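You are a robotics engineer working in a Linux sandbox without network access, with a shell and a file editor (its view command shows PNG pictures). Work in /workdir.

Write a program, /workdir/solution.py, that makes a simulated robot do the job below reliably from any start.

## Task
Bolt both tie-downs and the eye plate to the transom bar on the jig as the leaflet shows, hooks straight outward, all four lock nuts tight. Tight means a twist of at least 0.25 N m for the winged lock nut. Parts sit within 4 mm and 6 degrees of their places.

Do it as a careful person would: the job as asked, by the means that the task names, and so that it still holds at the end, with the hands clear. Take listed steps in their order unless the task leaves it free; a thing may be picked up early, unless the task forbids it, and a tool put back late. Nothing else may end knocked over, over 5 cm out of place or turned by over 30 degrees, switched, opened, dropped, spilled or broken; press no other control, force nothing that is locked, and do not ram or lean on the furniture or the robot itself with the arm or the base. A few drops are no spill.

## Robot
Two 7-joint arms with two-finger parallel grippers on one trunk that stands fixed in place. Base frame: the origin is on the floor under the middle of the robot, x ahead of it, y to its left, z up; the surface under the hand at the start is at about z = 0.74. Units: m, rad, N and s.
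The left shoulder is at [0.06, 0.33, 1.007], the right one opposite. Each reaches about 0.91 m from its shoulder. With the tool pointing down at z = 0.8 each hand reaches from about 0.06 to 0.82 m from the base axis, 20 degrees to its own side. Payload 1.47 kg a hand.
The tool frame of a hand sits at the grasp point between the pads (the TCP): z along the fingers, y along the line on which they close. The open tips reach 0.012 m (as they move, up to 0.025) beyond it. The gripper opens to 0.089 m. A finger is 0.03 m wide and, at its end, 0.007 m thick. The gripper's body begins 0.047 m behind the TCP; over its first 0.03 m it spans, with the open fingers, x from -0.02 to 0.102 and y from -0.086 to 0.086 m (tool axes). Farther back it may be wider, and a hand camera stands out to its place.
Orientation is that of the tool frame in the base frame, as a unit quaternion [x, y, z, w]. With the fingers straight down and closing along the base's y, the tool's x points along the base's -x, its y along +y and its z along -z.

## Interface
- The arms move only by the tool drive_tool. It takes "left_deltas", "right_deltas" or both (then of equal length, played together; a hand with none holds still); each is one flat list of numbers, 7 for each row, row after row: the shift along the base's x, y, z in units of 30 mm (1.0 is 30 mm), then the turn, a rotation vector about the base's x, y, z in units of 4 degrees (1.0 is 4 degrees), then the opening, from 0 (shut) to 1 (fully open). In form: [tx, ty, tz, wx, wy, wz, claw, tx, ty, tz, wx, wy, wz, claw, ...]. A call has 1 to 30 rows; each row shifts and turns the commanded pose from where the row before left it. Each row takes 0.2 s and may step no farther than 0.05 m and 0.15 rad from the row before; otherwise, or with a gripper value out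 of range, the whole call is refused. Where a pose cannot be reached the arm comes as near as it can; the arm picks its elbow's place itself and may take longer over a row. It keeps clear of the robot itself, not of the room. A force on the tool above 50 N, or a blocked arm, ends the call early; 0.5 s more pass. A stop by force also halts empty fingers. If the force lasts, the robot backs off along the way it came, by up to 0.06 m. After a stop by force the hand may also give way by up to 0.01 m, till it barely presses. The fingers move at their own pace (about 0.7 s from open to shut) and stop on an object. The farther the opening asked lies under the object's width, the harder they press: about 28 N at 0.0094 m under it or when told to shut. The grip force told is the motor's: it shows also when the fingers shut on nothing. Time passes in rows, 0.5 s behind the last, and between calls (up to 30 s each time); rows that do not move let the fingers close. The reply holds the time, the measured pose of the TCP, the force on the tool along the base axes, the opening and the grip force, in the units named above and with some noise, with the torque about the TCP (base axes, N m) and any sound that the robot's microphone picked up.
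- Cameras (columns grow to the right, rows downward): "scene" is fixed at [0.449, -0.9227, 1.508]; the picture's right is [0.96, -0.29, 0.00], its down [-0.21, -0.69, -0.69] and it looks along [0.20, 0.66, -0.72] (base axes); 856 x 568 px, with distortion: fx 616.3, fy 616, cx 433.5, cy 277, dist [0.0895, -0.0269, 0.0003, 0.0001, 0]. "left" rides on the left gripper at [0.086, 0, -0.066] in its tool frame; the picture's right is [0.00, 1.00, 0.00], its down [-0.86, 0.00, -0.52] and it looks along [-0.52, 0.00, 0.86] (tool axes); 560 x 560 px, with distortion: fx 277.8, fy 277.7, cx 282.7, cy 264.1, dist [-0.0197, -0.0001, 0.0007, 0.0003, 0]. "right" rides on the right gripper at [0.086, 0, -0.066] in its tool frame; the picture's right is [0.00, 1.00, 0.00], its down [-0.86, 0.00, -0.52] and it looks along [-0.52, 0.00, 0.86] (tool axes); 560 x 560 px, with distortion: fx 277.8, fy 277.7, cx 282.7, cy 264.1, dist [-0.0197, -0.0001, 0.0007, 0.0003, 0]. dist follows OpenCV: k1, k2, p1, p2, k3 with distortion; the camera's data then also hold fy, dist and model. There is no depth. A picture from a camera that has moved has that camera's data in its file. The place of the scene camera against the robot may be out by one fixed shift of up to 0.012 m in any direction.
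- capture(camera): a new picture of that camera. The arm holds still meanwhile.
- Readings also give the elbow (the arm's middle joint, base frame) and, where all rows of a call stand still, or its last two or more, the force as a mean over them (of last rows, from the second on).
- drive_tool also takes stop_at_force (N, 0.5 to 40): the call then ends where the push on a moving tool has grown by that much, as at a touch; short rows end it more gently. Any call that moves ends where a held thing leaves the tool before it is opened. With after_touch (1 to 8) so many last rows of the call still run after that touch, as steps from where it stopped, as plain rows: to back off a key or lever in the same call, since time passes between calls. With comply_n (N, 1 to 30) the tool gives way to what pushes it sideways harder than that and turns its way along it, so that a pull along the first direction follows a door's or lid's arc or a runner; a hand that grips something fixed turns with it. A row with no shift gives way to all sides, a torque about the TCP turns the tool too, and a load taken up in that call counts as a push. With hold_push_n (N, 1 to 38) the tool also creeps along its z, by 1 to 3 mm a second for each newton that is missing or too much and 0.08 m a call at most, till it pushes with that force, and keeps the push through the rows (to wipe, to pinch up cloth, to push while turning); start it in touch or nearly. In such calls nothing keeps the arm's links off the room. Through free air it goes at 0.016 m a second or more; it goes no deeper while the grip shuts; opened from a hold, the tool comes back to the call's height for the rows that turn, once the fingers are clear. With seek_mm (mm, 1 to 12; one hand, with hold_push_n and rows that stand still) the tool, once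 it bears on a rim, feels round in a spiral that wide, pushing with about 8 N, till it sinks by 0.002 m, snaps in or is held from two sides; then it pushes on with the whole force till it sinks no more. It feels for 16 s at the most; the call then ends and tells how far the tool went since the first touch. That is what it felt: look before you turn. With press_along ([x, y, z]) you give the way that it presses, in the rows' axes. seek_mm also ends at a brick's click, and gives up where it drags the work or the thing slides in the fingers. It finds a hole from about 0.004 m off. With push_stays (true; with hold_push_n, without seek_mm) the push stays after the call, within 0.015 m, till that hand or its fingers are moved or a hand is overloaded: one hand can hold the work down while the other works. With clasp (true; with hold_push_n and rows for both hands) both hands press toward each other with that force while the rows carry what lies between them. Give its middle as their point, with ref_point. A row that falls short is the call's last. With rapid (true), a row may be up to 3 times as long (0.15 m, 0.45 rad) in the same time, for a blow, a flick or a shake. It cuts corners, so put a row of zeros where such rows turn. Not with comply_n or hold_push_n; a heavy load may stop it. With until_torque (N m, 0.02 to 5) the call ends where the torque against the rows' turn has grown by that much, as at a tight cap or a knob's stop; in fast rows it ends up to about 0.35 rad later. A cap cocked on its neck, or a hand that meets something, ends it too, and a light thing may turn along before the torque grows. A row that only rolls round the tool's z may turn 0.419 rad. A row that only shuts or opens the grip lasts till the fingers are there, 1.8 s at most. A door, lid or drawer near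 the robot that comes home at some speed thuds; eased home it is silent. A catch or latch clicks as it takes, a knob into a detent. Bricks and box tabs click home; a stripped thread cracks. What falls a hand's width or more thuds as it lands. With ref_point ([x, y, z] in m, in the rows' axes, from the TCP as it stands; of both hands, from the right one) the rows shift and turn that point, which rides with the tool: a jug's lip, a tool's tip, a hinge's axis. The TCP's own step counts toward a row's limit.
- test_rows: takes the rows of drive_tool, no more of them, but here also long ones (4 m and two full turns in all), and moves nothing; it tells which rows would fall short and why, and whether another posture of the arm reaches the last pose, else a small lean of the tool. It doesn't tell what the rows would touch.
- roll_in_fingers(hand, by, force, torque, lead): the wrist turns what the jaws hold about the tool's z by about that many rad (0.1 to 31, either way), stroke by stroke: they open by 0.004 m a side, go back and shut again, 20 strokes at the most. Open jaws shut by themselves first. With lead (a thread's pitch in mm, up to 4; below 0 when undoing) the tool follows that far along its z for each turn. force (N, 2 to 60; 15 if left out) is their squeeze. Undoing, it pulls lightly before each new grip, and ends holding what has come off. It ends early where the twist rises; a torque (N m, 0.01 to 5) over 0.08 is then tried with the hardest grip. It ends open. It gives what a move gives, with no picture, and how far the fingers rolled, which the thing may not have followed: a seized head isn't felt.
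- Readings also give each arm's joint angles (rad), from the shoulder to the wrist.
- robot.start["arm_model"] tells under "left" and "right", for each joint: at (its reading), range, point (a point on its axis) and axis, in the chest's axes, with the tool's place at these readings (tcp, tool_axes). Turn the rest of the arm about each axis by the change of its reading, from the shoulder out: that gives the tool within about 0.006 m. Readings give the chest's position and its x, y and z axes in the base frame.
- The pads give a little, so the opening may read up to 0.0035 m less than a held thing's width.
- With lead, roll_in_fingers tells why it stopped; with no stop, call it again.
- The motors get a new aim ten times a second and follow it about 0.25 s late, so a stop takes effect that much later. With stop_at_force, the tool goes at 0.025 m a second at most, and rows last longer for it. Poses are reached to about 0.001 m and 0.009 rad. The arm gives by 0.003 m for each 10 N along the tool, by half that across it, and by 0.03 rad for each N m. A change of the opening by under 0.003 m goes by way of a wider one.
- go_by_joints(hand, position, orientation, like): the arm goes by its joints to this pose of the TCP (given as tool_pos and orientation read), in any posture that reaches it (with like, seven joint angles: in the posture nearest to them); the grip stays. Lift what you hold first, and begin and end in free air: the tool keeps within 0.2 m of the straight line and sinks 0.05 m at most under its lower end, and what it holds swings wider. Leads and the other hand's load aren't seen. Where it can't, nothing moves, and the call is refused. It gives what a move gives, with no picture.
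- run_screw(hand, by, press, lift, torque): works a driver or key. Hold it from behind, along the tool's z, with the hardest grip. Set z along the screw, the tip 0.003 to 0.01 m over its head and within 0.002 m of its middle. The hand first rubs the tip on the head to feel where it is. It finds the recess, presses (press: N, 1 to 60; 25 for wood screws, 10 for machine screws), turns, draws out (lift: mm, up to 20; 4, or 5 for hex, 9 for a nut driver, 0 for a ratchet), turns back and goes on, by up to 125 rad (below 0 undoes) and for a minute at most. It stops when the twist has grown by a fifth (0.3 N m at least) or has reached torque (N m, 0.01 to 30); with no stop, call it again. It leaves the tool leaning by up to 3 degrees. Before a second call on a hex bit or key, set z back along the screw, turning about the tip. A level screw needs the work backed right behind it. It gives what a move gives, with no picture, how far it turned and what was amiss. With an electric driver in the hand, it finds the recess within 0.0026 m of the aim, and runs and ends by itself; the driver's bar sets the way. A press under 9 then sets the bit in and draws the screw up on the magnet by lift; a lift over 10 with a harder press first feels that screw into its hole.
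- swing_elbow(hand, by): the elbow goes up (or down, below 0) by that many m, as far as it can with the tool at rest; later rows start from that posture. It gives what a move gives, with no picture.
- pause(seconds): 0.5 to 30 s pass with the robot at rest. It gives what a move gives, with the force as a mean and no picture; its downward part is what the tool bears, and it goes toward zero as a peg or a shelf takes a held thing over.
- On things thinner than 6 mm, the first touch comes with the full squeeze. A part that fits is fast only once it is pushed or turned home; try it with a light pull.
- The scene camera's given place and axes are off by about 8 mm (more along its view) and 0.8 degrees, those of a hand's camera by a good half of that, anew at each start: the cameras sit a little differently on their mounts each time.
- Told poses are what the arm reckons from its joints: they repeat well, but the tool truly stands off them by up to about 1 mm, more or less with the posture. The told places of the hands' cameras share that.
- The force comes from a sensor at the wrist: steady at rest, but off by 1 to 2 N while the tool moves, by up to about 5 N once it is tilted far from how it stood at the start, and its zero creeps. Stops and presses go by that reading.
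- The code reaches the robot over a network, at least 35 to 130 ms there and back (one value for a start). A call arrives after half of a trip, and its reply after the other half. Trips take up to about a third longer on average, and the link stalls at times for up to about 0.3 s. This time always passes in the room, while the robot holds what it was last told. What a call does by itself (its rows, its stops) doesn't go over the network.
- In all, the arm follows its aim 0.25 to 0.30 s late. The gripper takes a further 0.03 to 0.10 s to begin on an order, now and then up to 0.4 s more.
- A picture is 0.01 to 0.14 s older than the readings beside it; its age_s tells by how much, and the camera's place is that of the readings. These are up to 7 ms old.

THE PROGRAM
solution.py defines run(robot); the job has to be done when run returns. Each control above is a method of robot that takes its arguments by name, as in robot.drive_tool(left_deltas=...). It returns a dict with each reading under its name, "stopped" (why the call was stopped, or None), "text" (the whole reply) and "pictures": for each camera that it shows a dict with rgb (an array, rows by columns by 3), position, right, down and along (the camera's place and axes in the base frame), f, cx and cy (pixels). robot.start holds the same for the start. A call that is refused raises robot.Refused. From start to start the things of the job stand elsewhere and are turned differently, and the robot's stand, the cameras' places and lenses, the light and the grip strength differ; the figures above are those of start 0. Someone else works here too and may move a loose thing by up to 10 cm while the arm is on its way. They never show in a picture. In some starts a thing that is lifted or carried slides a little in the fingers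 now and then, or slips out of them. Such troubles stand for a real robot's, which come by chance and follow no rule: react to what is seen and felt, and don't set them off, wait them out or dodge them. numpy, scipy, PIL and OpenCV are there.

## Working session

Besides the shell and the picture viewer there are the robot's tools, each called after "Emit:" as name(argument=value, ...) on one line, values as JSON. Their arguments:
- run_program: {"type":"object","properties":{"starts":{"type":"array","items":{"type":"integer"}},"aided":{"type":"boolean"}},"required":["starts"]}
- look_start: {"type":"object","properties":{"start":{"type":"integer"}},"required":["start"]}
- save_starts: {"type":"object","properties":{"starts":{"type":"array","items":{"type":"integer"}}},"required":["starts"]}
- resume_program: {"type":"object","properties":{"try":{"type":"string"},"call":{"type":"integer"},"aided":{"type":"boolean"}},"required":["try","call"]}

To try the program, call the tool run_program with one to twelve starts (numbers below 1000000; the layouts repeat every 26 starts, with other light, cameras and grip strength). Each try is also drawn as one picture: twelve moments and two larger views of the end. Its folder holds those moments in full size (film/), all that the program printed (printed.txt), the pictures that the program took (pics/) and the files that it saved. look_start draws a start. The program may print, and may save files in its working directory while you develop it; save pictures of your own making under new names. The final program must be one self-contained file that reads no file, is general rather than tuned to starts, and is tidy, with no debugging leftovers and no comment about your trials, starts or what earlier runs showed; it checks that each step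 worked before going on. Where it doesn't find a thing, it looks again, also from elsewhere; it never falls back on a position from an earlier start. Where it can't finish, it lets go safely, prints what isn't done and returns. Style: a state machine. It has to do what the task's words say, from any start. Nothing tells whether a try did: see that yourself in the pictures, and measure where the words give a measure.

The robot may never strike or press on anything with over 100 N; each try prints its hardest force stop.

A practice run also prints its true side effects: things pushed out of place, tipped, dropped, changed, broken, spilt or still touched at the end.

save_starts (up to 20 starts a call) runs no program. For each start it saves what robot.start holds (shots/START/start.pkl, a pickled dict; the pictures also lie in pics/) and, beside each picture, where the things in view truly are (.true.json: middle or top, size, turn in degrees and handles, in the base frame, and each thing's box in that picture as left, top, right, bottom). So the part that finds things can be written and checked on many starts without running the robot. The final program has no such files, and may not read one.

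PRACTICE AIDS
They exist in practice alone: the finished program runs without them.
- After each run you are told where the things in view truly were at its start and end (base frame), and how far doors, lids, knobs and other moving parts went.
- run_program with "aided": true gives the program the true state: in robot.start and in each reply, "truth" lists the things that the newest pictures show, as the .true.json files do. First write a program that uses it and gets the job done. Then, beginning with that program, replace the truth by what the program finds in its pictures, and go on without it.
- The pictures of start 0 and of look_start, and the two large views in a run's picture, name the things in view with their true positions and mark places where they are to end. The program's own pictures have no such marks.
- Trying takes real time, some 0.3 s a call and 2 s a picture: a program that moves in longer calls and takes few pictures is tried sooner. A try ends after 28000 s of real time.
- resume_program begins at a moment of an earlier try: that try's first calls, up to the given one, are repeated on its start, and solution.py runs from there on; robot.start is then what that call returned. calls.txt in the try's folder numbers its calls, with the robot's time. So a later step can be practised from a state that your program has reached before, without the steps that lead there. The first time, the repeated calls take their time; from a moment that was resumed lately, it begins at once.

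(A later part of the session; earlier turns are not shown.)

Emit:
run_program(starts=[156,159,160,161,163,169,170,171,175,177,178,180])

```text
start 156: the program ran to its end; ended at 1562 s after 817 calls; force stops 0; side effects: none; picture: runs/030_start156/film.png
truly, at the start (base frame, m): short hex bolt middle [0.574, 0.068, 0.777], turned -88.0 degrees; wide backing washer middle [0.567, 0.323, 0.76], turned -96.0 degrees; small gold washer middle [0.56, -0.134, 0.76], turned -86.0 degrees; short hex bolt middle [0.575, 0.026, 0.777], turned -88.0 degrees; wide backing washer middle [0.562, 0.273, 0.76], turned -96.0 degrees; small gold washer middle [0.563, -0.177, 0.76], turned -86.0 degrees; short hex bolt middle [0.576, -0.016, 0.777], turned -88.0 degrees; wide backing washer middle [0.557, 0.224, 0.76], turned -96.0 degrees; small gold washer middle [0.567, -0.22, 0.76], turned -86.0 degrees; short hex bolt middle [0.577, -0.058, 0.777], turned -88.0 degrees; wide backing washer middle [0.552, 0.174, 0.76], turned -96.0 degrees; small gold washer middle [0.57, -0.263, 0.76], turned -86.0 degrees; transom bar middle [0.806, -0.095, 0.759], turned -90.0 degrees; gold eye plate middle [0.831, -0.463, 0.761], turned 62.0 degrees; retractable tie-down middle [0.701, 0.31, 0.771], turned 71.0 degrees; retractable tie-down middle [0.81, -0.614, 0.771], turned -18.0 degrees
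truly, at the end (base frame, m): short hex bolt middle [0.685, 0.005, 0.785], turned -96.0 degrees; small gold washer middle [0.684, 0.005, 0.804], turned -49.0 degrees; short hex bolt middle [0.685, -0.067, 0.785], turned -96.0 degrees; small gold washer middle [0.684, -0.067, 0.804], turned -39.0 degrees; short hex bolt middle [0.685, -0.163, 0.785], turned -96.0 degrees; small gold washer middle [0.684, -0.164, 0.804], turned -37.0 degrees; small gold washer middle [0.685, -0.236, 0.804], turned -45.0 degrees; transom bar middle [0.685, -0.116, 0.781], turned -90.0 degrees; gold eye plate middle [0.684, -0.115, 0.82], turned 90.0 degrees; retractable tie-down middle [0.685, 0.094, 0.831], turned 90.0 degrees; retractable tie-down middle [0.685, -0.326, 0.831], turned -90.0 degrees; winged lock nut middle [0.685, -0.067, 0.816], turned -137.0 degrees; winged lock nut middle [0.685, -0.235, 0.816], turned -144.0 degrees; winged lock nut middle [0.685, 0.005, 0.816], turned -123.0 degrees; winged lock nut middle [0.685, -0.163, 0.816], turned 27.0 degrees; long peg strip middle [0.56, 0.249, 0.752], turned -96.0 degrees
approach: the tie-down is not where it was seen
[362 662s] located tie-down (724.2 -584.0 740.0 y-18.2 t0.0) (775.4 -582.5 740.0 y-9.9 t0.0) 0 
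[556 1027s] TIGHT 5.87 0.43
[629 1179s] TIGHT 5.84 0.44
align: the part has slipped out of the fingers
[642 1204s] recover False (662.4 -471.8 892.7 y62.9 t0.1) 
[650 1222s] located wing nut (662.4 -471.8 892.7 y62.9 t0.1) (660.9 -496.9 740.0 y50.0 t0.0) 0 
[719 1368s] TIGHT 5.87 0.46
[812 1554s] TIGHT 5.85 0.44
done: all parts are mounted and all four nuts are tight
real 3679 sim 1562.5 calls 817 pics 118

start 159: the program ran to its end; ended at 1127 s after 568 calls; force stops 0; side effects: none; picture: runs/030_start159/film.png
truly, at the start (base frame, m): short hex bolt middle [0.569, 0.058, 0.777], turned -88.0 degrees; wide backing washer middle [0.673, 0.279, 0.76], turned -94.0 degrees; small gold washer middle [0.603, -0.184, 0.76], turned -85.0 degrees; short hex bolt middle [0.571, 0.016, 0.777], turned -88.0 degrees; wide backing washer middle [0.67, 0.229, 0.76], turned -94.0 degrees; small gold washer middle [0.606, -0.227, 0.76], turned -85.0 degrees; short hex bolt middle [0.573, -0.026, 0.777], turned -88.0 degrees; wide backing washer middle [0.666, 0.179, 0.76], turned -94.0 degrees; small gold washer middle [0.61, -0.269, 0.76], turned -85.0 degrees; short hex bolt middle [0.575, -0.068, 0.777], turned -88.0 degrees; wide backing washer middle [0.663, 0.129, 0.76], turned -94.0 degrees; small gold washer middle [0.613, -0.312, 0.76], turned -85.0 degrees; transom bar middle [0.864, -0.192, 0.759], turned -90.0 degrees; gold eye plate middle [0.758, -0.378, 0.761], turned 125.0 degrees; retractable tie-down middle [0.79, 0.3, 0.771], turned 98.0 degrees; retractable tie-down middle [0.761, -0.516, 0.771], turned 180.0 degrees
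truly, at the end (base frame, m): short hex bolt middle [0.735, 0.005, 0.785], turned -90.0 degrees; wide backing washer middle [0.736, 0.005, 0.761], turned -136.0 degrees; small gold washer middle [0.603, -0.184, 0.76], turned -85.0 degrees; short hex bolt middle [0.735, -0.068, 0.785], turned -90.0 degrees; wide backing washer middle [0.735, -0.067, 0.761], turned -59.0 degrees; small gold washer middle [0.606, -0.227, 0.76], turned -85.0 degrees; short hex bolt middle [0.735, -0.164, 0.785], turned -90.0 degrees; wide backing washer middle [0.735, -0.164, 0.761], turned -138.0 degrees; small gold washer middle [0.61, -0.269, 0.76], turned -85.0 degrees; short hex bolt middle [0.735, -0.235, 0.785], turned -91.0 degrees; wide backing washer middle [0.689, 0.013, 0.741], turned -105.0 degrees; small gold washer middle [0.613, -0.312, 0.76], turned -85.0 degrees; transom bar middle [0.842, -0.199, 0.759], turned -93.0 degrees; gold eye plate middle [0.579, -0.461, 0.761], turned 105.0 degrees; retractable tie-down middle [0.79, 0.3, 0.771], turned 98.0 degrees; retractable tie-down middle [0.761, -0.516, 0.771], turned 180.0 degrees
 wide washer (690.2 14.0 740.0 y54.5 t0.0) (689.9 13.9 740.0 y63.2 t0.0) 0 
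pick: the fingers did not close on the wide washer
[354 684s] recover False (690.2 14.1 740.0 y63.2 t0.0) 
[362 700s] located wide washer (690.2 14.1 740.0 y63.2 t0.0) (690.0 13.9 740.0 y56.2 t0.0) 0 
pick: the fingers did not close on the wide washer
[374 726s] recover False (690.3 14.0 740.0 y56.2 t0.0) 
[382 742s] located wide washer (690.3 14.0 740.0 y56.2 t0.0) (689.9 13.8 740.0 y48.5 t0.0) 0 
pick: the fingers did not close on the wide washer
[395 769s] recover False (690.1 14.3 740.0 y48.5 t0.0) 
[403 786s] located wide washer (690.1 14.3 740.0 y48.5 t0.0) (690.0 13.9 740.0 y57.3 t0.0) 0 
pick: the fingers did not close on the wide washer
[415 810s] recover False (690.4 14.1 740.0 y57.3 t0.0) 
[423 827s] located wide washer (690.4 14.1 740.0 y57.3 t0.0) (690.0 14.0 740.0 y49.1 t0.0) 0 
pick: the fingers did not close on the wide washer
[435 851s] recover False (690.6 14.2 740.0 y49.1 t0.0) 
[443 868s] located wide washer (690.6 14.2 740.0 y49.1 t0.0) (689.7 13.9 740.0 y40.5 t0.0) 0 
pick: the fingers did not close on the wide washer
[455 892s] recover False (690.5 14.1 740.0 y40.5 t0.0) 
[463 908s] located wide washer (690.5 14.1 740.0 y40.5 t0.0) (690.0 13.9 740.0 y32.1 t0.0) 0 
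pick: the fingers did not close on the wide washer
[475 932s] recover False (690.4 14.0 740.0 y32.1 t0.0) 
[483 949s] located wide washer (690.4 14.0 740.0 y32.1 t0.0) (689.8 13.9 740.0 y40.7 t0.0) 0 
pick: the fingers did not close on the wide washer
[495 972s] recover False (690.4 14.1 740.0 y40.7 t0.0) 
[503 989s] located wide washer (690.4 14.1 740.0 y40.7 t0.0) (689.9 14.1 740.0 y32.5 t0.0) 0 
pick: the fingers did not close on the wide washer
[514 1011s] recover False (690.5 14.3 740.0 y32.5 t0.0) 
[522 1028s] located wide washer (690.5 14.3 740.0 y32.5 t0.0) (689.9 13.9 740.0 y40.5 t0.0) 0 
pick: the fingers did not close on the wide washer
[534 1052s] recover False (690.2 14.2 740.0 y40.5 t0.0) 
[542 1069s] located wide washer (690.2 14.2 740.0 y40.5 t0.0) (689.9 13.9 740.0 y48.9 t0.0) 0 
pick: the fingers did not close on the wide washer
[554 1093s] recover False (690.4 13.9 740.0 y48.9 t0.0) 
[562 1110s] located wide washer (690.4 13.9 740.0 y48.9 t0.0) (689.8 13.9 740.0 y40.5 t0.0) 0 
not done: 1 x wide washer not mounted, 1 x bar not mounted, 1 x eye plate not mounted, 2 x tie-down not mounted, 4 x gold washer not mounted, 4 x wing nut not mounted
real 1341 sim 1126.9 calls 568 pics 126

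start 160: the program ran to its end; ended at 512 s after 260 calls; force stops 0; side effects: none; picture: runs/030_start160/film.png
truly, at the start (base frame, m): short hex bolt middle [0.611, 0.205, 0.777], turned -104.0 degrees; wide backing washer middle [0.604, 0.477, 0.76], turned -110.0 degrees; small gold washer middle [0.542, 0.011, 0.76], turned -83.0 degrees; short hex bolt middle [0.601, 0.164, 0.777], turned -104.0 degrees; wide backing washer middle [0.587, 0.43, 0.76], turned -110.0 degrees; small gold washer middle [0.547, -0.032, 0.76], turned -83.0 degrees; short hex bolt middle [0.591, 0.123, 0.777], turned -104.0 degrees; wide backing washer middle [0.569, 0.383, 0.76], turned -110.0 degrees; small gold washer middle [0.552, -0.075, 0.76], turned -83.0 degrees; short hex bolt middle [0.58, 0.083, 0.777], turned -104.0 degrees; wide backing washer middle [0.552, 0.336, 0.76], turned -110.0 degrees; small gold washer middle [0.557, -0.118, 0.76], turned -83.0 degrees; transom bar middle [0.794, 0.106, 0.759], turned 86.0 degrees; gold eye plate middle [0.576, -0.372, 0.761], turned 24.0 degrees; retractable tie-down middle [0.761, 0.479, 0.771], turned -139.0 degrees; retractable tie-down middle [0.88, -0.372, 0.771], turned 12.0 degrees
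truly, at the end (base frame, m): short hex bolt middle [0.685, 0.155, 0.785], turned -90.0 degrees; wide backing washer middle [0.686, 0.154, 0.761], turned -156.0 degrees; small gold washer middle [0.542, 0.011, 0.76], turned -83.0 degrees; short hex bolt middle [0.685, 0.083, 0.785], turned -90.0 degrees; wide backing washer middle [0.727, 0.132, 0.746], turned -26.0 degrees; small gold washer middle [0.547, -0.032, 0.76], turned -83.0 degrees; short hex bolt middle [0.685, -0.013, 0.785], turned -88.0 degrees; wide backing washer middle [0.569, 0.383, 0.76], turned -110.0 degrees; small gold washer middle [0.552, -0.075, 0.76], turned -83.0 degrees; short hex bolt middle [0.685, -0.085, 0.785], turned -90.0 degrees; wide backing washer middle [0.552, 0.336, 0.76], turned -110.0 degrees; small gold washer middle [0.557, -0.118, 0.76], turned -83.0 degrees; transom bar middle [0.705, 0.341, 0.759], turned -150.0 degrees; gold eye plate middle [0.576, -0.372, 0.761], turned 24.0 degrees; retractable tie-down middle [0.761, 0.479, 0.771], turned -139.0 degrees; retractable tie-down middle [0.88, -0.372, 0.771], turned 12.0 degrees
insert: the part has slipped out of the fingers
[216 419s] recover False (683.9 82.3 813.2 y30.0 t0.2) 
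[224 432s] UNCONFIRMED wide washer 0.44
check: the wide washer is not on its seat
[242 473s] located wide washer (724.9 131.7 744.9 y0.0 t20.0) (725.0 131.9 744.9 y-21.2 t20.0) 1 
choose: no way is left to mount the wide washer
not done: 3 x wide washer not mounted, 1 x bar not mounted, 1 x eye plate not mounted, 2 x tie-down not mounted, 4 x gold washer not mounted, 4 x wing nut not mounted
real 742 sim 511.6 calls 260 pics 52

start 161: the program ran to its end; ended at 1599 s after 808 calls; force stops 0; side effects: none; picture: runs/030_start161/film.png
truly, at the start (base frame, m): short hex bolt middle [0.574, 0.02, 0.777], turned -100.0 degrees; wide backing washer middle [0.634, 0.242, 0.76], turned -109.0 degrees; small gold washer middle [0.555, -0.223, 0.76], turned -89.0 degrees; short hex bolt middle [0.567, -0.022, 0.777], turned -100.0 degrees; wide backing washer middle [0.618, 0.195, 0.76], turned -109.0 degrees; small gold washer middle [0.556, -0.266, 0.76], turned -89.0 degrees; short hex bolt middle [0.559, -0.063, 0.777], turned -100.0 degrees; wide backing washer middle [0.601, 0.148, 0.76], turned -109.0 degrees; small gold washer middle [0.557, -0.309, 0.76], turned -89.0 degrees; short hex bolt middle [0.551, -0.104, 0.777], turned -100.0 degrees; wide backing washer middle [0.585, 0.101, 0.76], turned -109.0 degrees; small gold washer middle [0.557, -0.352, 0.76], turned -89.0 degrees; transom bar middle [0.813, -0.163, 0.759], turned 89.0 degrees; gold eye plate middle [0.768, -0.483, 0.761], turned 4.0 degrees; retractable tie-down middle [0.763, 0.25, 0.771], turned -57.0 degrees; retractable tie-down middle [0.766, -0.559, 0.771], turned 4.0 degrees
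truly, at the end (base frame, m): short hex bolt middle [0.685, -0.045, 0.785], turned -96.0 degrees; small gold washer middle [0.685, -0.045, 0.804], turned -50.0 degrees; short hex bolt middle [0.685, -0.117, 0.785], turned -96.0 degrees; small gold washer middle [0.684, -0.117, 0.804], turned -125.0 degrees; short hex bolt middle [0.685, -0.213, 0.785], turned -96.0 degrees; small gold washer middle [0.684, -0.213, 0.804], turned -140.0 degrees; short hex bolt middle [0.685, -0.285, 0.785], turned -156.0 degrees; small gold washer middle [0.685, -0.285, 0.804], turned -53.0 degrees; transom bar middle [0.684, -0.165, 0.781], turned 90.0 degrees; gold eye plate middle [0.684, -0.165, 0.82], turned 90.0 degrees; retractable tie-down middle [0.684, 0.045, 0.831], turned 90.0 degrees; retractable tie-down middle [0.685, -0.375, 0.831], turned -90.0 degrees; winged lock nut middle [0.685, -0.213, 0.816], turned -164.0 degrees; winged lock nut middle [0.685, -0.045, 0.816], turned 46.0 degrees; winged lock nut middle [0.685, -0.285, 0.816], turned 26.0 degrees; winged lock nut middle [0.685, -0.117, 0.816], turned -132.0 degrees
approach: the wing nut is not where it was seen
[45 108s] located wing nut (637.7 -473.7 740.0 y146.1 t0.0) (696.8 -422.8 740.0 y135.9 t0.0) 0 
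[592 1139s] TIGHT 5.87 0.48
[663 1292s] TIGHT 5.87 0.47
[734 1442s] TIGHT 5.87 0.46
[803 1591s] TIGHT 5.87 0.43
done: all parts are mounted and all four nuts are tight
real 3673 sim 1598.9 calls 808 pics 122

start 163: the program ran to its end; ended at 1572 s after 791 calls; force stops 0; side effects: none; picture: runs/030_start163/film.png
truly, at the start (base frame, m): short hex bolt middle [0.585, 0.111, 0.777], turned -111.0 degrees; wide backing washer middle [0.604, 0.399, 0.76], turned -104.0 degrees; small gold washer middle [0.572, -0.144, 0.76], turned -92.0 degrees; short hex bolt middle [0.57, 0.072, 0.777], turned -111.0 degrees; wide backing washer middle [0.592, 0.351, 0.76], turned -104.0 degrees; small gold washer middle [0.57, -0.187, 0.76], turned -92.0 degrees; short hex bolt middle [0.555, 0.033, 0.777], turned -111.0 degrees; wide backing washer middle [0.58, 0.302, 0.76], turned -104.0 degrees; small gold washer middle [0.569, -0.23, 0.76], turned -92.0 degrees; short hex bolt middle [0.539, -0.006, 0.777], turned -111.0 degrees; wide backing washer middle [0.568, 0.254, 0.76], turned -104.0 degrees; small gold washer middle [0.567, -0.273, 0.76], turned -92.0 degrees; transom bar middle [0.8, -0.063, 0.759], turned -99.0 degrees; gold eye plate middle [0.744, -0.375, 0.761], turned -6.0 degrees; retractable tie-down middle [0.709, 0.363, 0.771], turned 101.0 degrees; retractable tie-down middle [0.805, -0.476, 0.771], turned 9.0 degrees
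truly, at the end (base frame, m): short hex bolt middle [0.685, 0.055, 0.785], turned -97.0 degrees; small gold washer middle [0.685, 0.055, 0.804], turned -109.0 degrees; short hex bolt middle [0.685, -0.017, 0.785], turned -96.0 degrees; small gold washer middle [0.685, -0.017, 0.804], turned -43.0 degrees; transom bar middle [0.685, -0.065, 0.781], turned -90.0 degrees; gold eye plate middle [0.685, -0.065, 0.82], turned -90.0 degrees; retractable tie-down middle [0.686, 0.145, 0.831], turned 90.0 degrees; retractable tie-down middle [0.686, -0.275, 0.831], turned -90.0 degrees; winged lock nut middle [0.685, 0.055, 0.816], turned 163.0 degrees; winged lock nut middle [0.685, -0.113, 0.816], turned 49.0 degrees; winged lock nut middle [0.685, -0.017, 0.816], turned -134.0 degrees; long peg strip middle [0.586, 0.327, 0.752], turned -104.0 degrees; short peg strip middle [0.57, -0.208, 0.752], turned -92.0 degrees; bronze bush middle [0.285, -0.76, 0.746], turned 180.0 degrees; ratchet ring middle [0.22, -0.755, 0.745], turned 180.0 degrees
[458 877s] MISS gold washer 11.30
[467 890s] MISS gold washer 11.70
[473 898s] MISS gold washer 12.80
[555 1065s] TIGHT 5.87 0.44
[621 1209s] TIGHT 5.87 0.47
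[692 1363s] TIGHT 5.87 0.47
[786 1562s] TIGHT 5.88 0.50
done: all parts are mounted and all four nuts are tight
real 3826 sim 1571.4 calls 791 pics 111

start 169: the program ran to its end; ended at 1584 s after 807 calls; force stops 0; side effects: none; picture: runs/030_start169/film.png
truly, at the start (base frame, m): short hex bolt middle [0.621, 0.122, 0.777], turned -72.0 degrees; wide backing washer middle [0.683, 0.348, 0.76], turned -102.0 degrees; small gold washer middle [0.648, -0.136, 0.76], turned -96.0 degrees; short hex bolt middle [0.634, 0.082, 0.777], turned -72.0 degrees; wide backing washer middle [0.673, 0.299, 0.76], turned -102.0 degrees; small gold washer middle [0.643, -0.178, 0.76], turned -96.0 degrees; short hex bolt middle [0.646, 0.042, 0.777], turned -72.0 degrees; wide backing washer middle [0.663, 0.25, 0.76], turned -102.0 degrees; small gold washer middle [0.639, -0.221, 0.76], turned -96.0 degrees; short hex bolt middle [0.659, 0.002, 0.777], turned -72.0 degrees; wide backing washer middle [0.652, 0.201, 0.76], turned -102.0 degrees; small gold washer middle [0.634, -0.264, 0.76], turned -96.0 degrees; transom bar middle [0.839, -0.036, 0.759], turned -77.0 degrees; gold eye plate middle [0.586, -0.464, 0.761], turned 64.0 degrees; retractable tie-down middle [0.774, 0.39, 0.771], turned -96.0 degrees; retractable tie-down middle [0.812, -0.456, 0.771], turned -34.0 degrees
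truly, at the end (base frame, m): short hex bolt middle [0.735, 0.055, 0.785], turned -96.0 degrees; small gold washer middle [0.735, 0.054, 0.804], turned -109.0 degrees; short hex bolt middle [0.735, -0.017, 0.785], turned -96.0 degrees; small gold washer middle [0.735, -0.018, 0.804], turned -103.0 degrees; short hex bolt middle [0.735, -0.113, 0.785], turned -96.0 degrees; small gold washer middle [0.735, -0.114, 0.804], turned -102.0 degrees; short hex bolt middle [0.735, -0.185, 0.785], turned -96.0 degrees; small gold washer middle [0.735, -0.186, 0.804], turned -140.0 degrees; transom bar middle [0.735, -0.066, 0.781], turned -90.0 degrees; gold eye plate middle [0.735, -0.066, 0.82], turned 90.0 degrees; retractable tie-down middle [0.735, 0.144, 0.831], turned 90.0 degrees; retractable tie-down middle [0.736, -0.276, 0.831], turned -90.0 degrees; winged lock nut middle [0.735, 0.055, 0.816], turned 166.0 degrees; winged lock nut middle [0.735, -0.017, 0.816], turned -151.0 degrees; winged lock nut middle [0.735, -0.113, 0.816], turned -167.0 degrees; winged lock nut middle [0.735, -0.185, 0.816], turned 14.0 degrees
[547 1038s] TIGHT 5.88 0.49
[615 1186s] TIGHT 5.86 0.43
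[710 1387s] TIGHT 5.87 0.48
[802 1575s] TIGHT 5.88 0.49
done: all parts are mounted and all four nuts are tight
real 3759 sim 1583.9 calls 807 pics 114

start 170: the program ran to its end; ended at 1821 s after 964 calls; force stops 0; side effects: none; picture: runs/030_start170/film.png
truly, at the start (base frame, m): short hex bolt middle [0.592, 0.169, 0.777], turned -109.0 degrees; wide backing washer middle [0.575, 0.399, 0.76], turned -85.0 degrees; small gold washer middle [0.574, -0.054, 0.76], turned -111.0 degrees; short hex bolt middle [0.579, 0.13, 0.777], turned -109.0 degrees; wide backing washer middle [0.579, 0.349, 0.76], turned -85.0 degrees; small gold washer middle [0.558, -0.094, 0.76], turned -111.0 degrees; short hex bolt middle [0.565, 0.09, 0.777], turned -109.0 degrees; wide backing washer middle [0.583, 0.299, 0.76], turned -85.0 degrees; small gold washer middle [0.543, -0.134, 0.76], turned -111.0 degrees; short hex bolt middle [0.552, 0.05, 0.777], turned -109.0 degrees; wide backing washer middle [0.588, 0.25, 0.76], turned -85.0 degrees; small gold washer middle [0.528, -0.174, 0.76], turned -111.0 degrees; transom bar middle [0.826, -0.094, 0.759], turned -98.0 degrees; gold eye plate middle [0.604, -0.331, 0.761], turned 14.0 degrees; retractable tie-down middle [0.753, 0.338, 0.771], turned -106.0 degrees; retractable tie-down middle [0.732, -0.424, 0.771], turned 1.0 degrees
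truly, at the end (base frame, m): small gold washer middle [0.685, 0.105, 0.804], turned -95.0 degrees; small gold washer middle [0.685, 0.032, 0.804], turned -131.0 degrees; small gold washer middle [0.685, -0.063, 0.804], turned -143.0 degrees; short hex bolt middle [0.685, -0.135, 0.785], turned -156.0 degrees; small gold washer middle [0.685, -0.136, 0.804], turned -70.0 degrees; transom bar middle [0.685, -0.016, 0.781], turned -90.0 degrees; gold eye plate middle [0.685, -0.016, 0.82], turned 90.0 degrees; retractable tie-down middle [0.686, 0.194, 0.831], turned 90.0 degrees; retractable tie-down middle [0.686, -0.226, 0.831], turned -90.0 degrees; winged lock nut middle [0.685, -0.135, 0.816], turned -164.0 degrees; winged lock nut middle [0.685, 0.033, 0.816], turned 43.0 degrees; winged lock nut middle [0.685, 0.105, 0.816], turned 160.0 degrees; winged lock nut middle [0.685, -0.063, 0.816], turned 11.0 degrees; long peg strip middle [0.581, 0.324, 0.752], turned -85.0 degrees; bronze bush middle [0.285, -0.71, 0.746], turned 180.0 degrees; ratchet ring middle [0.22, -0.705, 0.745], turned 180.0 degrees
align: the part has slipped out of the fingers
[140 304s] recover False (650.1 38.1 778.7 y90.1 t0.2) 
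[148 320s] located bolt (650.1 38.1 778.7 y90.1 t0.2) (611.3 68.8 747.9 y-160.0 t82.0) 2 
[185 410s] located bolt (783.3 18.1 740.0 y19.7 t0.0) (785.3 19.5 740.0 y23.5 t0.0) 0 
[487 949s] MISS gold washer 13.49
[499 966s] MISS gold washer 12.70
[507 975s] MISS gold washer 12.70
[513 983s] MISS gold washer 12.40
[521 992s] MISS gold washer 10.10
[527 1000s] MISS gold washer 12.50
[534 1008s] MISS gold washer 12.50
[564 1052s] MISS gold washer 16.60
[599 1103s] MISS gold washer 13.90
[612 1119s] MISS gold washer 11.90
[618 1126s] MISS gold washer 13.70
[624 1133s] MISS gold washer 13.20
[726 1321s] TIGHT 5.87 0.49
[790 1459s] TIGHT 5.85 0.46
[862 1614s] TIGHT 5.86 0.43
[958 1811s] TIGHT 5.86 0.46
done: all parts are mounted and all four nuts are tight
real 4065 sim 1821.1 calls 964 pics 141

start 171: the program ran to its end; ended at 1581 s after 819 calls; force stops 0; side effects: none; picture: runs/030_start171/film.png
truly, at the start (base frame, m): short hex bolt middle [0.659, 0.037, 0.777], turned -87.0 degrees; wide backing washer middle [0.614, 0.287, 0.76], turned -104.0 degrees; small gold washer middle [0.634, -0.22, 0.76], turned -111.0 degrees; short hex bolt middle [0.661, -0.005, 0.777], turned -87.0 degrees; wide backing washer middle [0.602, 0.239, 0.76], turned -104.0 degrees; small gold washer middle [0.619, -0.26, 0.76], turned -111.0 degrees; short hex bolt middle [0.664, -0.047, 0.777], turned -87.0 degrees; wide backing washer middle [0.59, 0.19, 0.76], turned -104.0 degrees; small gold washer middle [0.603, -0.3, 0.76], turned -111.0 degrees; short hex bolt middle [0.666, -0.089, 0.777], turned -87.0 degrees; wide backing washer middle [0.578, 0.142, 0.76], turned -104.0 degrees; small gold washer middle [0.588, -0.34, 0.76], turned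 -111.0 degrees; transom bar middle [0.85, -0.136, 0.759], turned -89.0 degrees; gold eye plate middle [0.759, -0.381, 0.761], turned -104.0 degrees; retractable tie-down middle [0.776, 0.284, 0.771], turned -36.0 degrees; retractable tie-down middle [0.75, -0.514, 0.771], turned 1.0 degrees
truly, at the end (base frame, m): short hex bolt middle [0.735, 0.005, 0.785], turned -96.0 degrees; small gold washer middle [0.735, 0.004, 0.804], turned -98.0 degrees; short hex bolt middle [0.735, -0.067, 0.785], turned -96.0 degrees; small gold washer middle [0.735, -0.068, 0.804], turned -142.0 degrees; short hex bolt middle [0.735, -0.163, 0.785], turned -96.0 degrees; small gold washer middle [0.735, -0.164, 0.804], turned -153.0 degrees; small gold washer middle [0.735, -0.236, 0.804], turned -73.0 degrees; transom bar middle [0.736, -0.116, 0.781], turned -90.0 degrees; gold eye plate middle [0.735, -0.116, 0.82], turned -90.0 degrees; retractable tie-down middle [0.735, 0.094, 0.831], turned 90.0 degrees; retractable tie-down middle [0.735, -0.326, 0.831], turned -90.0 degrees; winged lock nut middle [0.735, -0.235, 0.816], turned 13.0 degrees; winged lock nut middle [0.735, 0.005, 0.816], turned -142.0 degrees; winged lock nut middle [0.735, -0.163, 0.816], turned 24.0 degrees; winged lock nut middle [0.735, -0.067, 0.816], turned 24.0 degrees; short peg strip middle [0.611, -0.28, 0.752], turned -111.0 degrees
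[570 1064s] TIGHT 5.88 0.54
[657 1238s] TIGHT 5.88 0.53
[722 1382s] TIGHT 5.87 0.44
[814 1572s] TIGHT 5.87 0.52
done: all parts are mounted and all four nuts are tight
real 4003 sim 1581.2 calls 819 pics 113

start 175: the program ran to its end; ended at 1495 s after 776 calls; force stops 0; side effects: none; picture: runs/030_start175/film.png
truly, at the start (base frame, m): short hex bolt middle [0.558, 0.115, 0.777], turned -93.0 degrees; wide backing washer middle [0.56, 0.34, 0.76], turned -96.0 degrees; small gold washer middle [0.551, -0.081, 0.76], turned -83.0 degrees; short hex bolt middle [0.556, 0.073, 0.777], turned -93.0 degrees; wide backing washer middle [0.555, 0.291, 0.76], turned -96.0 degrees; small gold washer middle [0.556, -0.123, 0.76], turned -83.0 degrees; short hex bolt middle [0.554, 0.031, 0.777], turned -93.0 degrees; wide backing washer middle [0.549, 0.241, 0.76], turned -96.0 degrees; small gold washer middle [0.561, -0.166, 0.76], turned -83.0 degrees; short hex bolt middle [0.552, -0.011, 0.777], turned -93.0 degrees; wide backing washer middle [0.544, 0.191, 0.76], turned -96.0 degrees; small gold washer middle [0.566, -0.209, 0.76], turned -83.0 degrees; transom bar middle [0.806, -0.063, 0.759], turned -97.0 degrees; gold eye plate middle [0.593, -0.333, 0.761], turned -4.0 degrees; retractable tie-down middle [0.785, 0.394, 0.771], turned -102.0 degrees; retractable tie-down middle [0.824, -0.412, 0.771], turned 9.0 degrees
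truly, at the end (base frame, m): short hex bolt middle [0.685, 0.055, 0.785], turned -96.0 degrees; small gold washer middle [0.685, 0.054, 0.804], turned -110.0 degrees; short hex bolt middle [0.685, -0.017, 0.785], turned -97.0 degrees; small gold washer middle [0.685, -0.018, 0.804], turned -47.0 degrees; short hex bolt middle [0.685, -0.113, 0.785], turned -97.0 degrees; small gold washer middle [0.685, -0.114, 0.804], turned -53.0 degrees; transom bar middle [0.685, -0.066, 0.781], turned -90.0 degrees; gold eye plate middle [0.684, -0.065, 0.82], turned 90.0 degrees; retractable tie-down middle [0.685, 0.143, 0.831], turned 90.0 degrees; retractable tie-down middle [0.685, -0.275, 0.831], turned -89.0 degrees; winged lock nut middle [0.685, -0.017, 0.816], turned -127.0 degrees; winged lock nut middle [0.685, -0.185, 0.816], turned -161.0 degrees; winged lock nut middle [0.685, 0.055, 0.816], turned 165.0 degrees; long peg strip middle [0.552, 0.266, 0.752], turned -97.0 degrees; bronze bush middle [0.285, -0.76, 0.746], turned 180.0 degrees; ratchet ring middle [0.22, -0.755, 0.745], turned 180.0 degrees
[562 1052s] TIGHT 5.86 0.44
[629 1192s] TIGHT 5.87 0.49
[702 1343s] TIGHT 5.89 0.50
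[771 1486s] TIGHT 5.88 0.50
done: all parts are mounted and all four nuts are tight
real 3721 sim 1495.4 calls 776 pics 104

start 177: the program ran to its end; ended at 1663 s after 833 calls; force stops 0; side effects: none; picture: runs/030_start177/film.png
truly, at the start (base frame, m): short hex bolt middle [0.597, 0.156, 0.777], turned -88.0 degrees; wide backing washer middle [0.61, 0.372, 0.76], turned -101.0 degrees; small gold washer middle [0.668, -0.037, 0.76], turned -90.0 degrees; short hex bolt middle [0.598, 0.114, 0.777], turned -88.0 degrees; wide backing washer middle [0.6, 0.323, 0.76], turned -101.0 degrees; small gold washer middle [0.669, -0.08, 0.76], turned -90.0 degrees; short hex bolt middle [0.6, 0.072, 0.777], turned -88.0 degrees; wide backing washer middle [0.59, 0.274, 0.76], turned -101.0 degrees; small gold washer middle [0.669, -0.123, 0.76], turned -90.0 degrees; short hex bolt middle [0.601, 0.03, 0.777], turned -88.0 degrees; wide backing washer middle [0.58, 0.224, 0.76], turned -101.0 degrees; small gold washer middle [0.669, -0.166, 0.76], turned -90.0 degrees; transom bar middle [0.827, -0.026, 0.759], turned -99.0 degrees; gold eye plate middle [0.817, -0.327, 0.761], turned -2.0 degrees; retractable tie-down middle [0.713, 0.403, 0.771], turned -108.0 degrees; retractable tie-down middle [0.773, -0.477, 0.771], turned -71.0 degrees
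truly, at the end (base frame, m): short hex bolt middle [0.735, 0.105, 0.785], turned -96.0 degrees; small gold washer middle [0.735, 0.105, 0.804], turned -87.0 degrees; short hex bolt middle [0.735, 0.033, 0.785], turned -96.0 degrees; small gold washer middle [0.735, 0.033, 0.804], turned -78.0 degrees; short hex bolt middle [0.735, -0.063, 0.785], turned -96.0 degrees; small gold washer middle [0.735, -0.063, 0.804], turned -77.0 degrees; short hex bolt middle [0.735, -0.135, 0.785], turned -96.0 degrees; small gold washer middle [0.736, -0.135, 0.804], turned -76.0 degrees; transom bar middle [0.735, -0.015, 0.781], turned -90.0 degrees; gold eye plate middle [0.736, -0.015, 0.82], turned 90.0 degrees; retractable tie-down middle [0.736, 0.196, 0.831], turned 90.0 degrees; retractable tie-down middle [0.735, -0.224, 0.831], turned -90.0 degrees; winged lock nut middle [0.735, 0.105, 0.816], turned -12.0 degrees; winged lock nut middle [0.735, -0.063, 0.816], turned 44.0 degrees; winged lock nut middle [0.735, 0.033, 0.816], turned -13.0 degrees; winged lock nut middle [0.735, -0.135, 0.816], turned -153.0 degrees
[593 1148s] TIGHT 5.87 0.46
[663 1296s] TIGHT 5.87 0.44
[731 1444s] TIGHT 5.88 0.50
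approach: the wing nut is not where it was seen
[759 1495s] located wing nut (576.4 -191.7 740.0 y48.0 t0.0) (592.8 -97.7 740.0 y61.0 t0.0) 0 
[828 1654s] TIGHT 5.87 0.47
done: all parts are mounted and all four nuts are tight
real 3829 sim 1663.2 calls 833 pics 119

start 178: the program ran to its end; ended at 1552 s after 814 calls; force stops 0; side effects: none; picture: runs/030_start178/film.png
truly, at the start (base frame, m): short hex bolt middle [0.581, 0.125, 0.777], turned -88.0 degrees; wide backing washer middle [0.596, 0.378, 0.76], turned -110.0 degrees; small gold washer middle [0.599, -0.098, 0.76], turned -102.0 degrees; short hex bolt middle [0.583, 0.083, 0.777], turned -88.0 degrees; wide backing washer middle [0.578, 0.331, 0.76], turned -110.0 degrees; small gold washer middle [0.59, -0.14, 0.76], turned -102.0 degrees; short hex bolt middle [0.584, 0.041, 0.777], turned -88.0 degrees; wide backing washer middle [0.561, 0.284, 0.76], turned -110.0 degrees; small gold washer middle [0.582, -0.182, 0.76], turned -102.0 degrees; short hex bolt middle [0.586, -0.001, 0.777], turned -88.0 degrees; wide backing washer middle [0.544, 0.237, 0.76], turned -110.0 degrees; small gold washer middle [0.573, -0.225, 0.76], turned -102.0 degrees; transom bar middle [0.794, -0.175, 0.759], turned -94.0 degrees; gold eye plate middle [0.883, -0.282, 0.761], turned -95.0 degrees; retractable tie-down middle [0.707, 0.301, 0.771], turned 72.0 degrees; retractable tie-down middle [0.745, -0.491, 0.771], turned 2.0 degrees
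truly, at the end (base frame, m): short hex bolt middle [0.685, 0.055, 0.785], turned -96.0 degrees; small gold washer middle [0.685, 0.055, 0.804], turned -108.0 degrees; short hex bolt middle [0.685, -0.017, 0.785], turned -97.0 degrees; small gold washer middle [0.684, -0.017, 0.804], turned -134.0 degrees; short hex bolt middle [0.685, -0.113, 0.785], turned -96.0 degrees; small gold washer middle [0.685, -0.113, 0.804], turned -143.0 degrees; small gold washer middle [0.684, -0.185, 0.804], turned -71.0 degrees; transom bar middle [0.685, -0.065, 0.781], turned -90.0 degrees; gold eye plate middle [0.684, -0.065, 0.82], turned -90.0 degrees; retractable tie-down middle [0.685, 0.144, 0.831], turned 90.0 degrees; retractable tie-down middle [0.684, -0.275, 0.831], turned -90.0 degrees; winged lock nut middle [0.685, -0.113, 0.816], turned -154.0 degrees; winged lock nut middle [0.685, -0.017, 0.816], turned 46.0 degrees; winged lock nut middle [0.685, 0.055, 0.816], turned -14.0 degrees; winged lock nut middle [0.685, -0.185, 0.816], turned 15.0 degrees; long peg strip middle [0.57, 0.307, 0.752], turned -110.0 degrees
[476 878s] MISS gold washer 11.70
[602 1101s] TIGHT 5.87 0.46
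[670 1249s] TIGHT 5.87 0.51
[739 1394s] TIGHT 5.87 0.45
[809 1544s] TIGHT 5.87 0.43
done: all parts are mounted and all four nuts are tight
real 3548 sim 1552.5 calls 814 pics 117

start 180: the program ran to its end; ended at 1477 s after 769 calls; force stops 0; side effects: none; picture: runs/030_start180/film.png
truly, at the start (base frame, m): short hex bolt middle [0.577, 0.006, 0.777], turned -92.0 degrees; wide backing washer middle [0.642, 0.151, 0.76], turned -86.0 degrees; small gold washer middle [0.605, -0.186, 0.76], turned -104.0 degrees; short hex bolt middle [0.575, -0.036, 0.777], turned -92.0 degrees; wide backing washer middle [0.645, 0.101, 0.76], turned -86.0 degrees; small gold washer middle [0.595, -0.228, 0.76], turned -104.0 degrees; short hex bolt middle [0.574, -0.078, 0.777], turned -92.0 degrees; wide backing washer middle [0.648, 0.051, 0.76], turned -86.0 degrees; small gold washer middle [0.584, -0.27, 0.76], turned -104.0 degrees; short hex bolt middle [0.572, -0.12, 0.777], turned -92.0 degrees; wide backing washer middle [0.652, 0.001, 0.76], turned -86.0 degrees; small gold washer middle [0.574, -0.311, 0.76], turned -104.0 degrees; transom bar middle [0.911, -0.185, 0.759], turned -93.0 degrees; gold eye plate middle [0.707, -0.462, 0.761], turned -158.0 degrees; retractable tie-down middle [0.763, 0.228, 0.771], turned 65.0 degrees; retractable tie-down middle [0.782, -0.627, 0.771], turned 36.0 degrees
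truly, at the end (base frame, m): short hex bolt middle [0.735, -0.045, 0.785], turned -96.0 degrees; small gold washer middle [0.735, -0.045, 0.804], turned -120.0 degrees; short hex bolt middle [0.735, -0.117, 0.785], turned -96.0 degrees; small gold washer middle [0.734, -0.117, 0.804], turned -142.0 degrees; short hex bolt middle [0.735, -0.213, 0.785], turned -96.0 degrees; small gold washer middle [0.735, -0.213, 0.804], turned -73.0 degrees; small gold washer middle [0.735, -0.285, 0.804], turned -71.0 degrees; transom bar middle [0.735, -0.165, 0.781], turned -90.0 degrees; gold eye plate middle [0.735, -0.165, 0.82], turned -90.0 degrees; retractable tie-down middle [0.734, 0.044, 0.831], turned 90.0 degrees; retractable tie-down middle [0.736, -0.375, 0.831], turned -90.0 degrees; winged lock nut middle [0.735, -0.045, 0.816], turned -153.0 degrees; winged lock nut middle [0.735, -0.213, 0.816], turned 23.0 degrees; winged lock nut middle [0.735, -0.285, 0.816], turned -173.0 degrees; winged lock nut middle [0.735, -0.117, 0.816], turned -173.0 degrees; blue butt cup middle [0.625, 0.662, 0.754], turned -90.0 degrees
approach: the tie-down is not where it was seen
[391 720s] located tie-down (724.9 144.9 740.0 y65.4 t0.0) (786.1 171.4 740.0 y46.9 t0.0) 0 
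[574 1060s] TIGHT 5.87 0.44
[637 1195s] TIGHT 5.85 0.42
[700 1332s] TIGHT 5.87 0.50
[764 1468s] TIGHT 5.87 0.48
done: all parts are mounted and all four nuts are tight
real 3585 sim 1477.2 calls 769 pics 106
```

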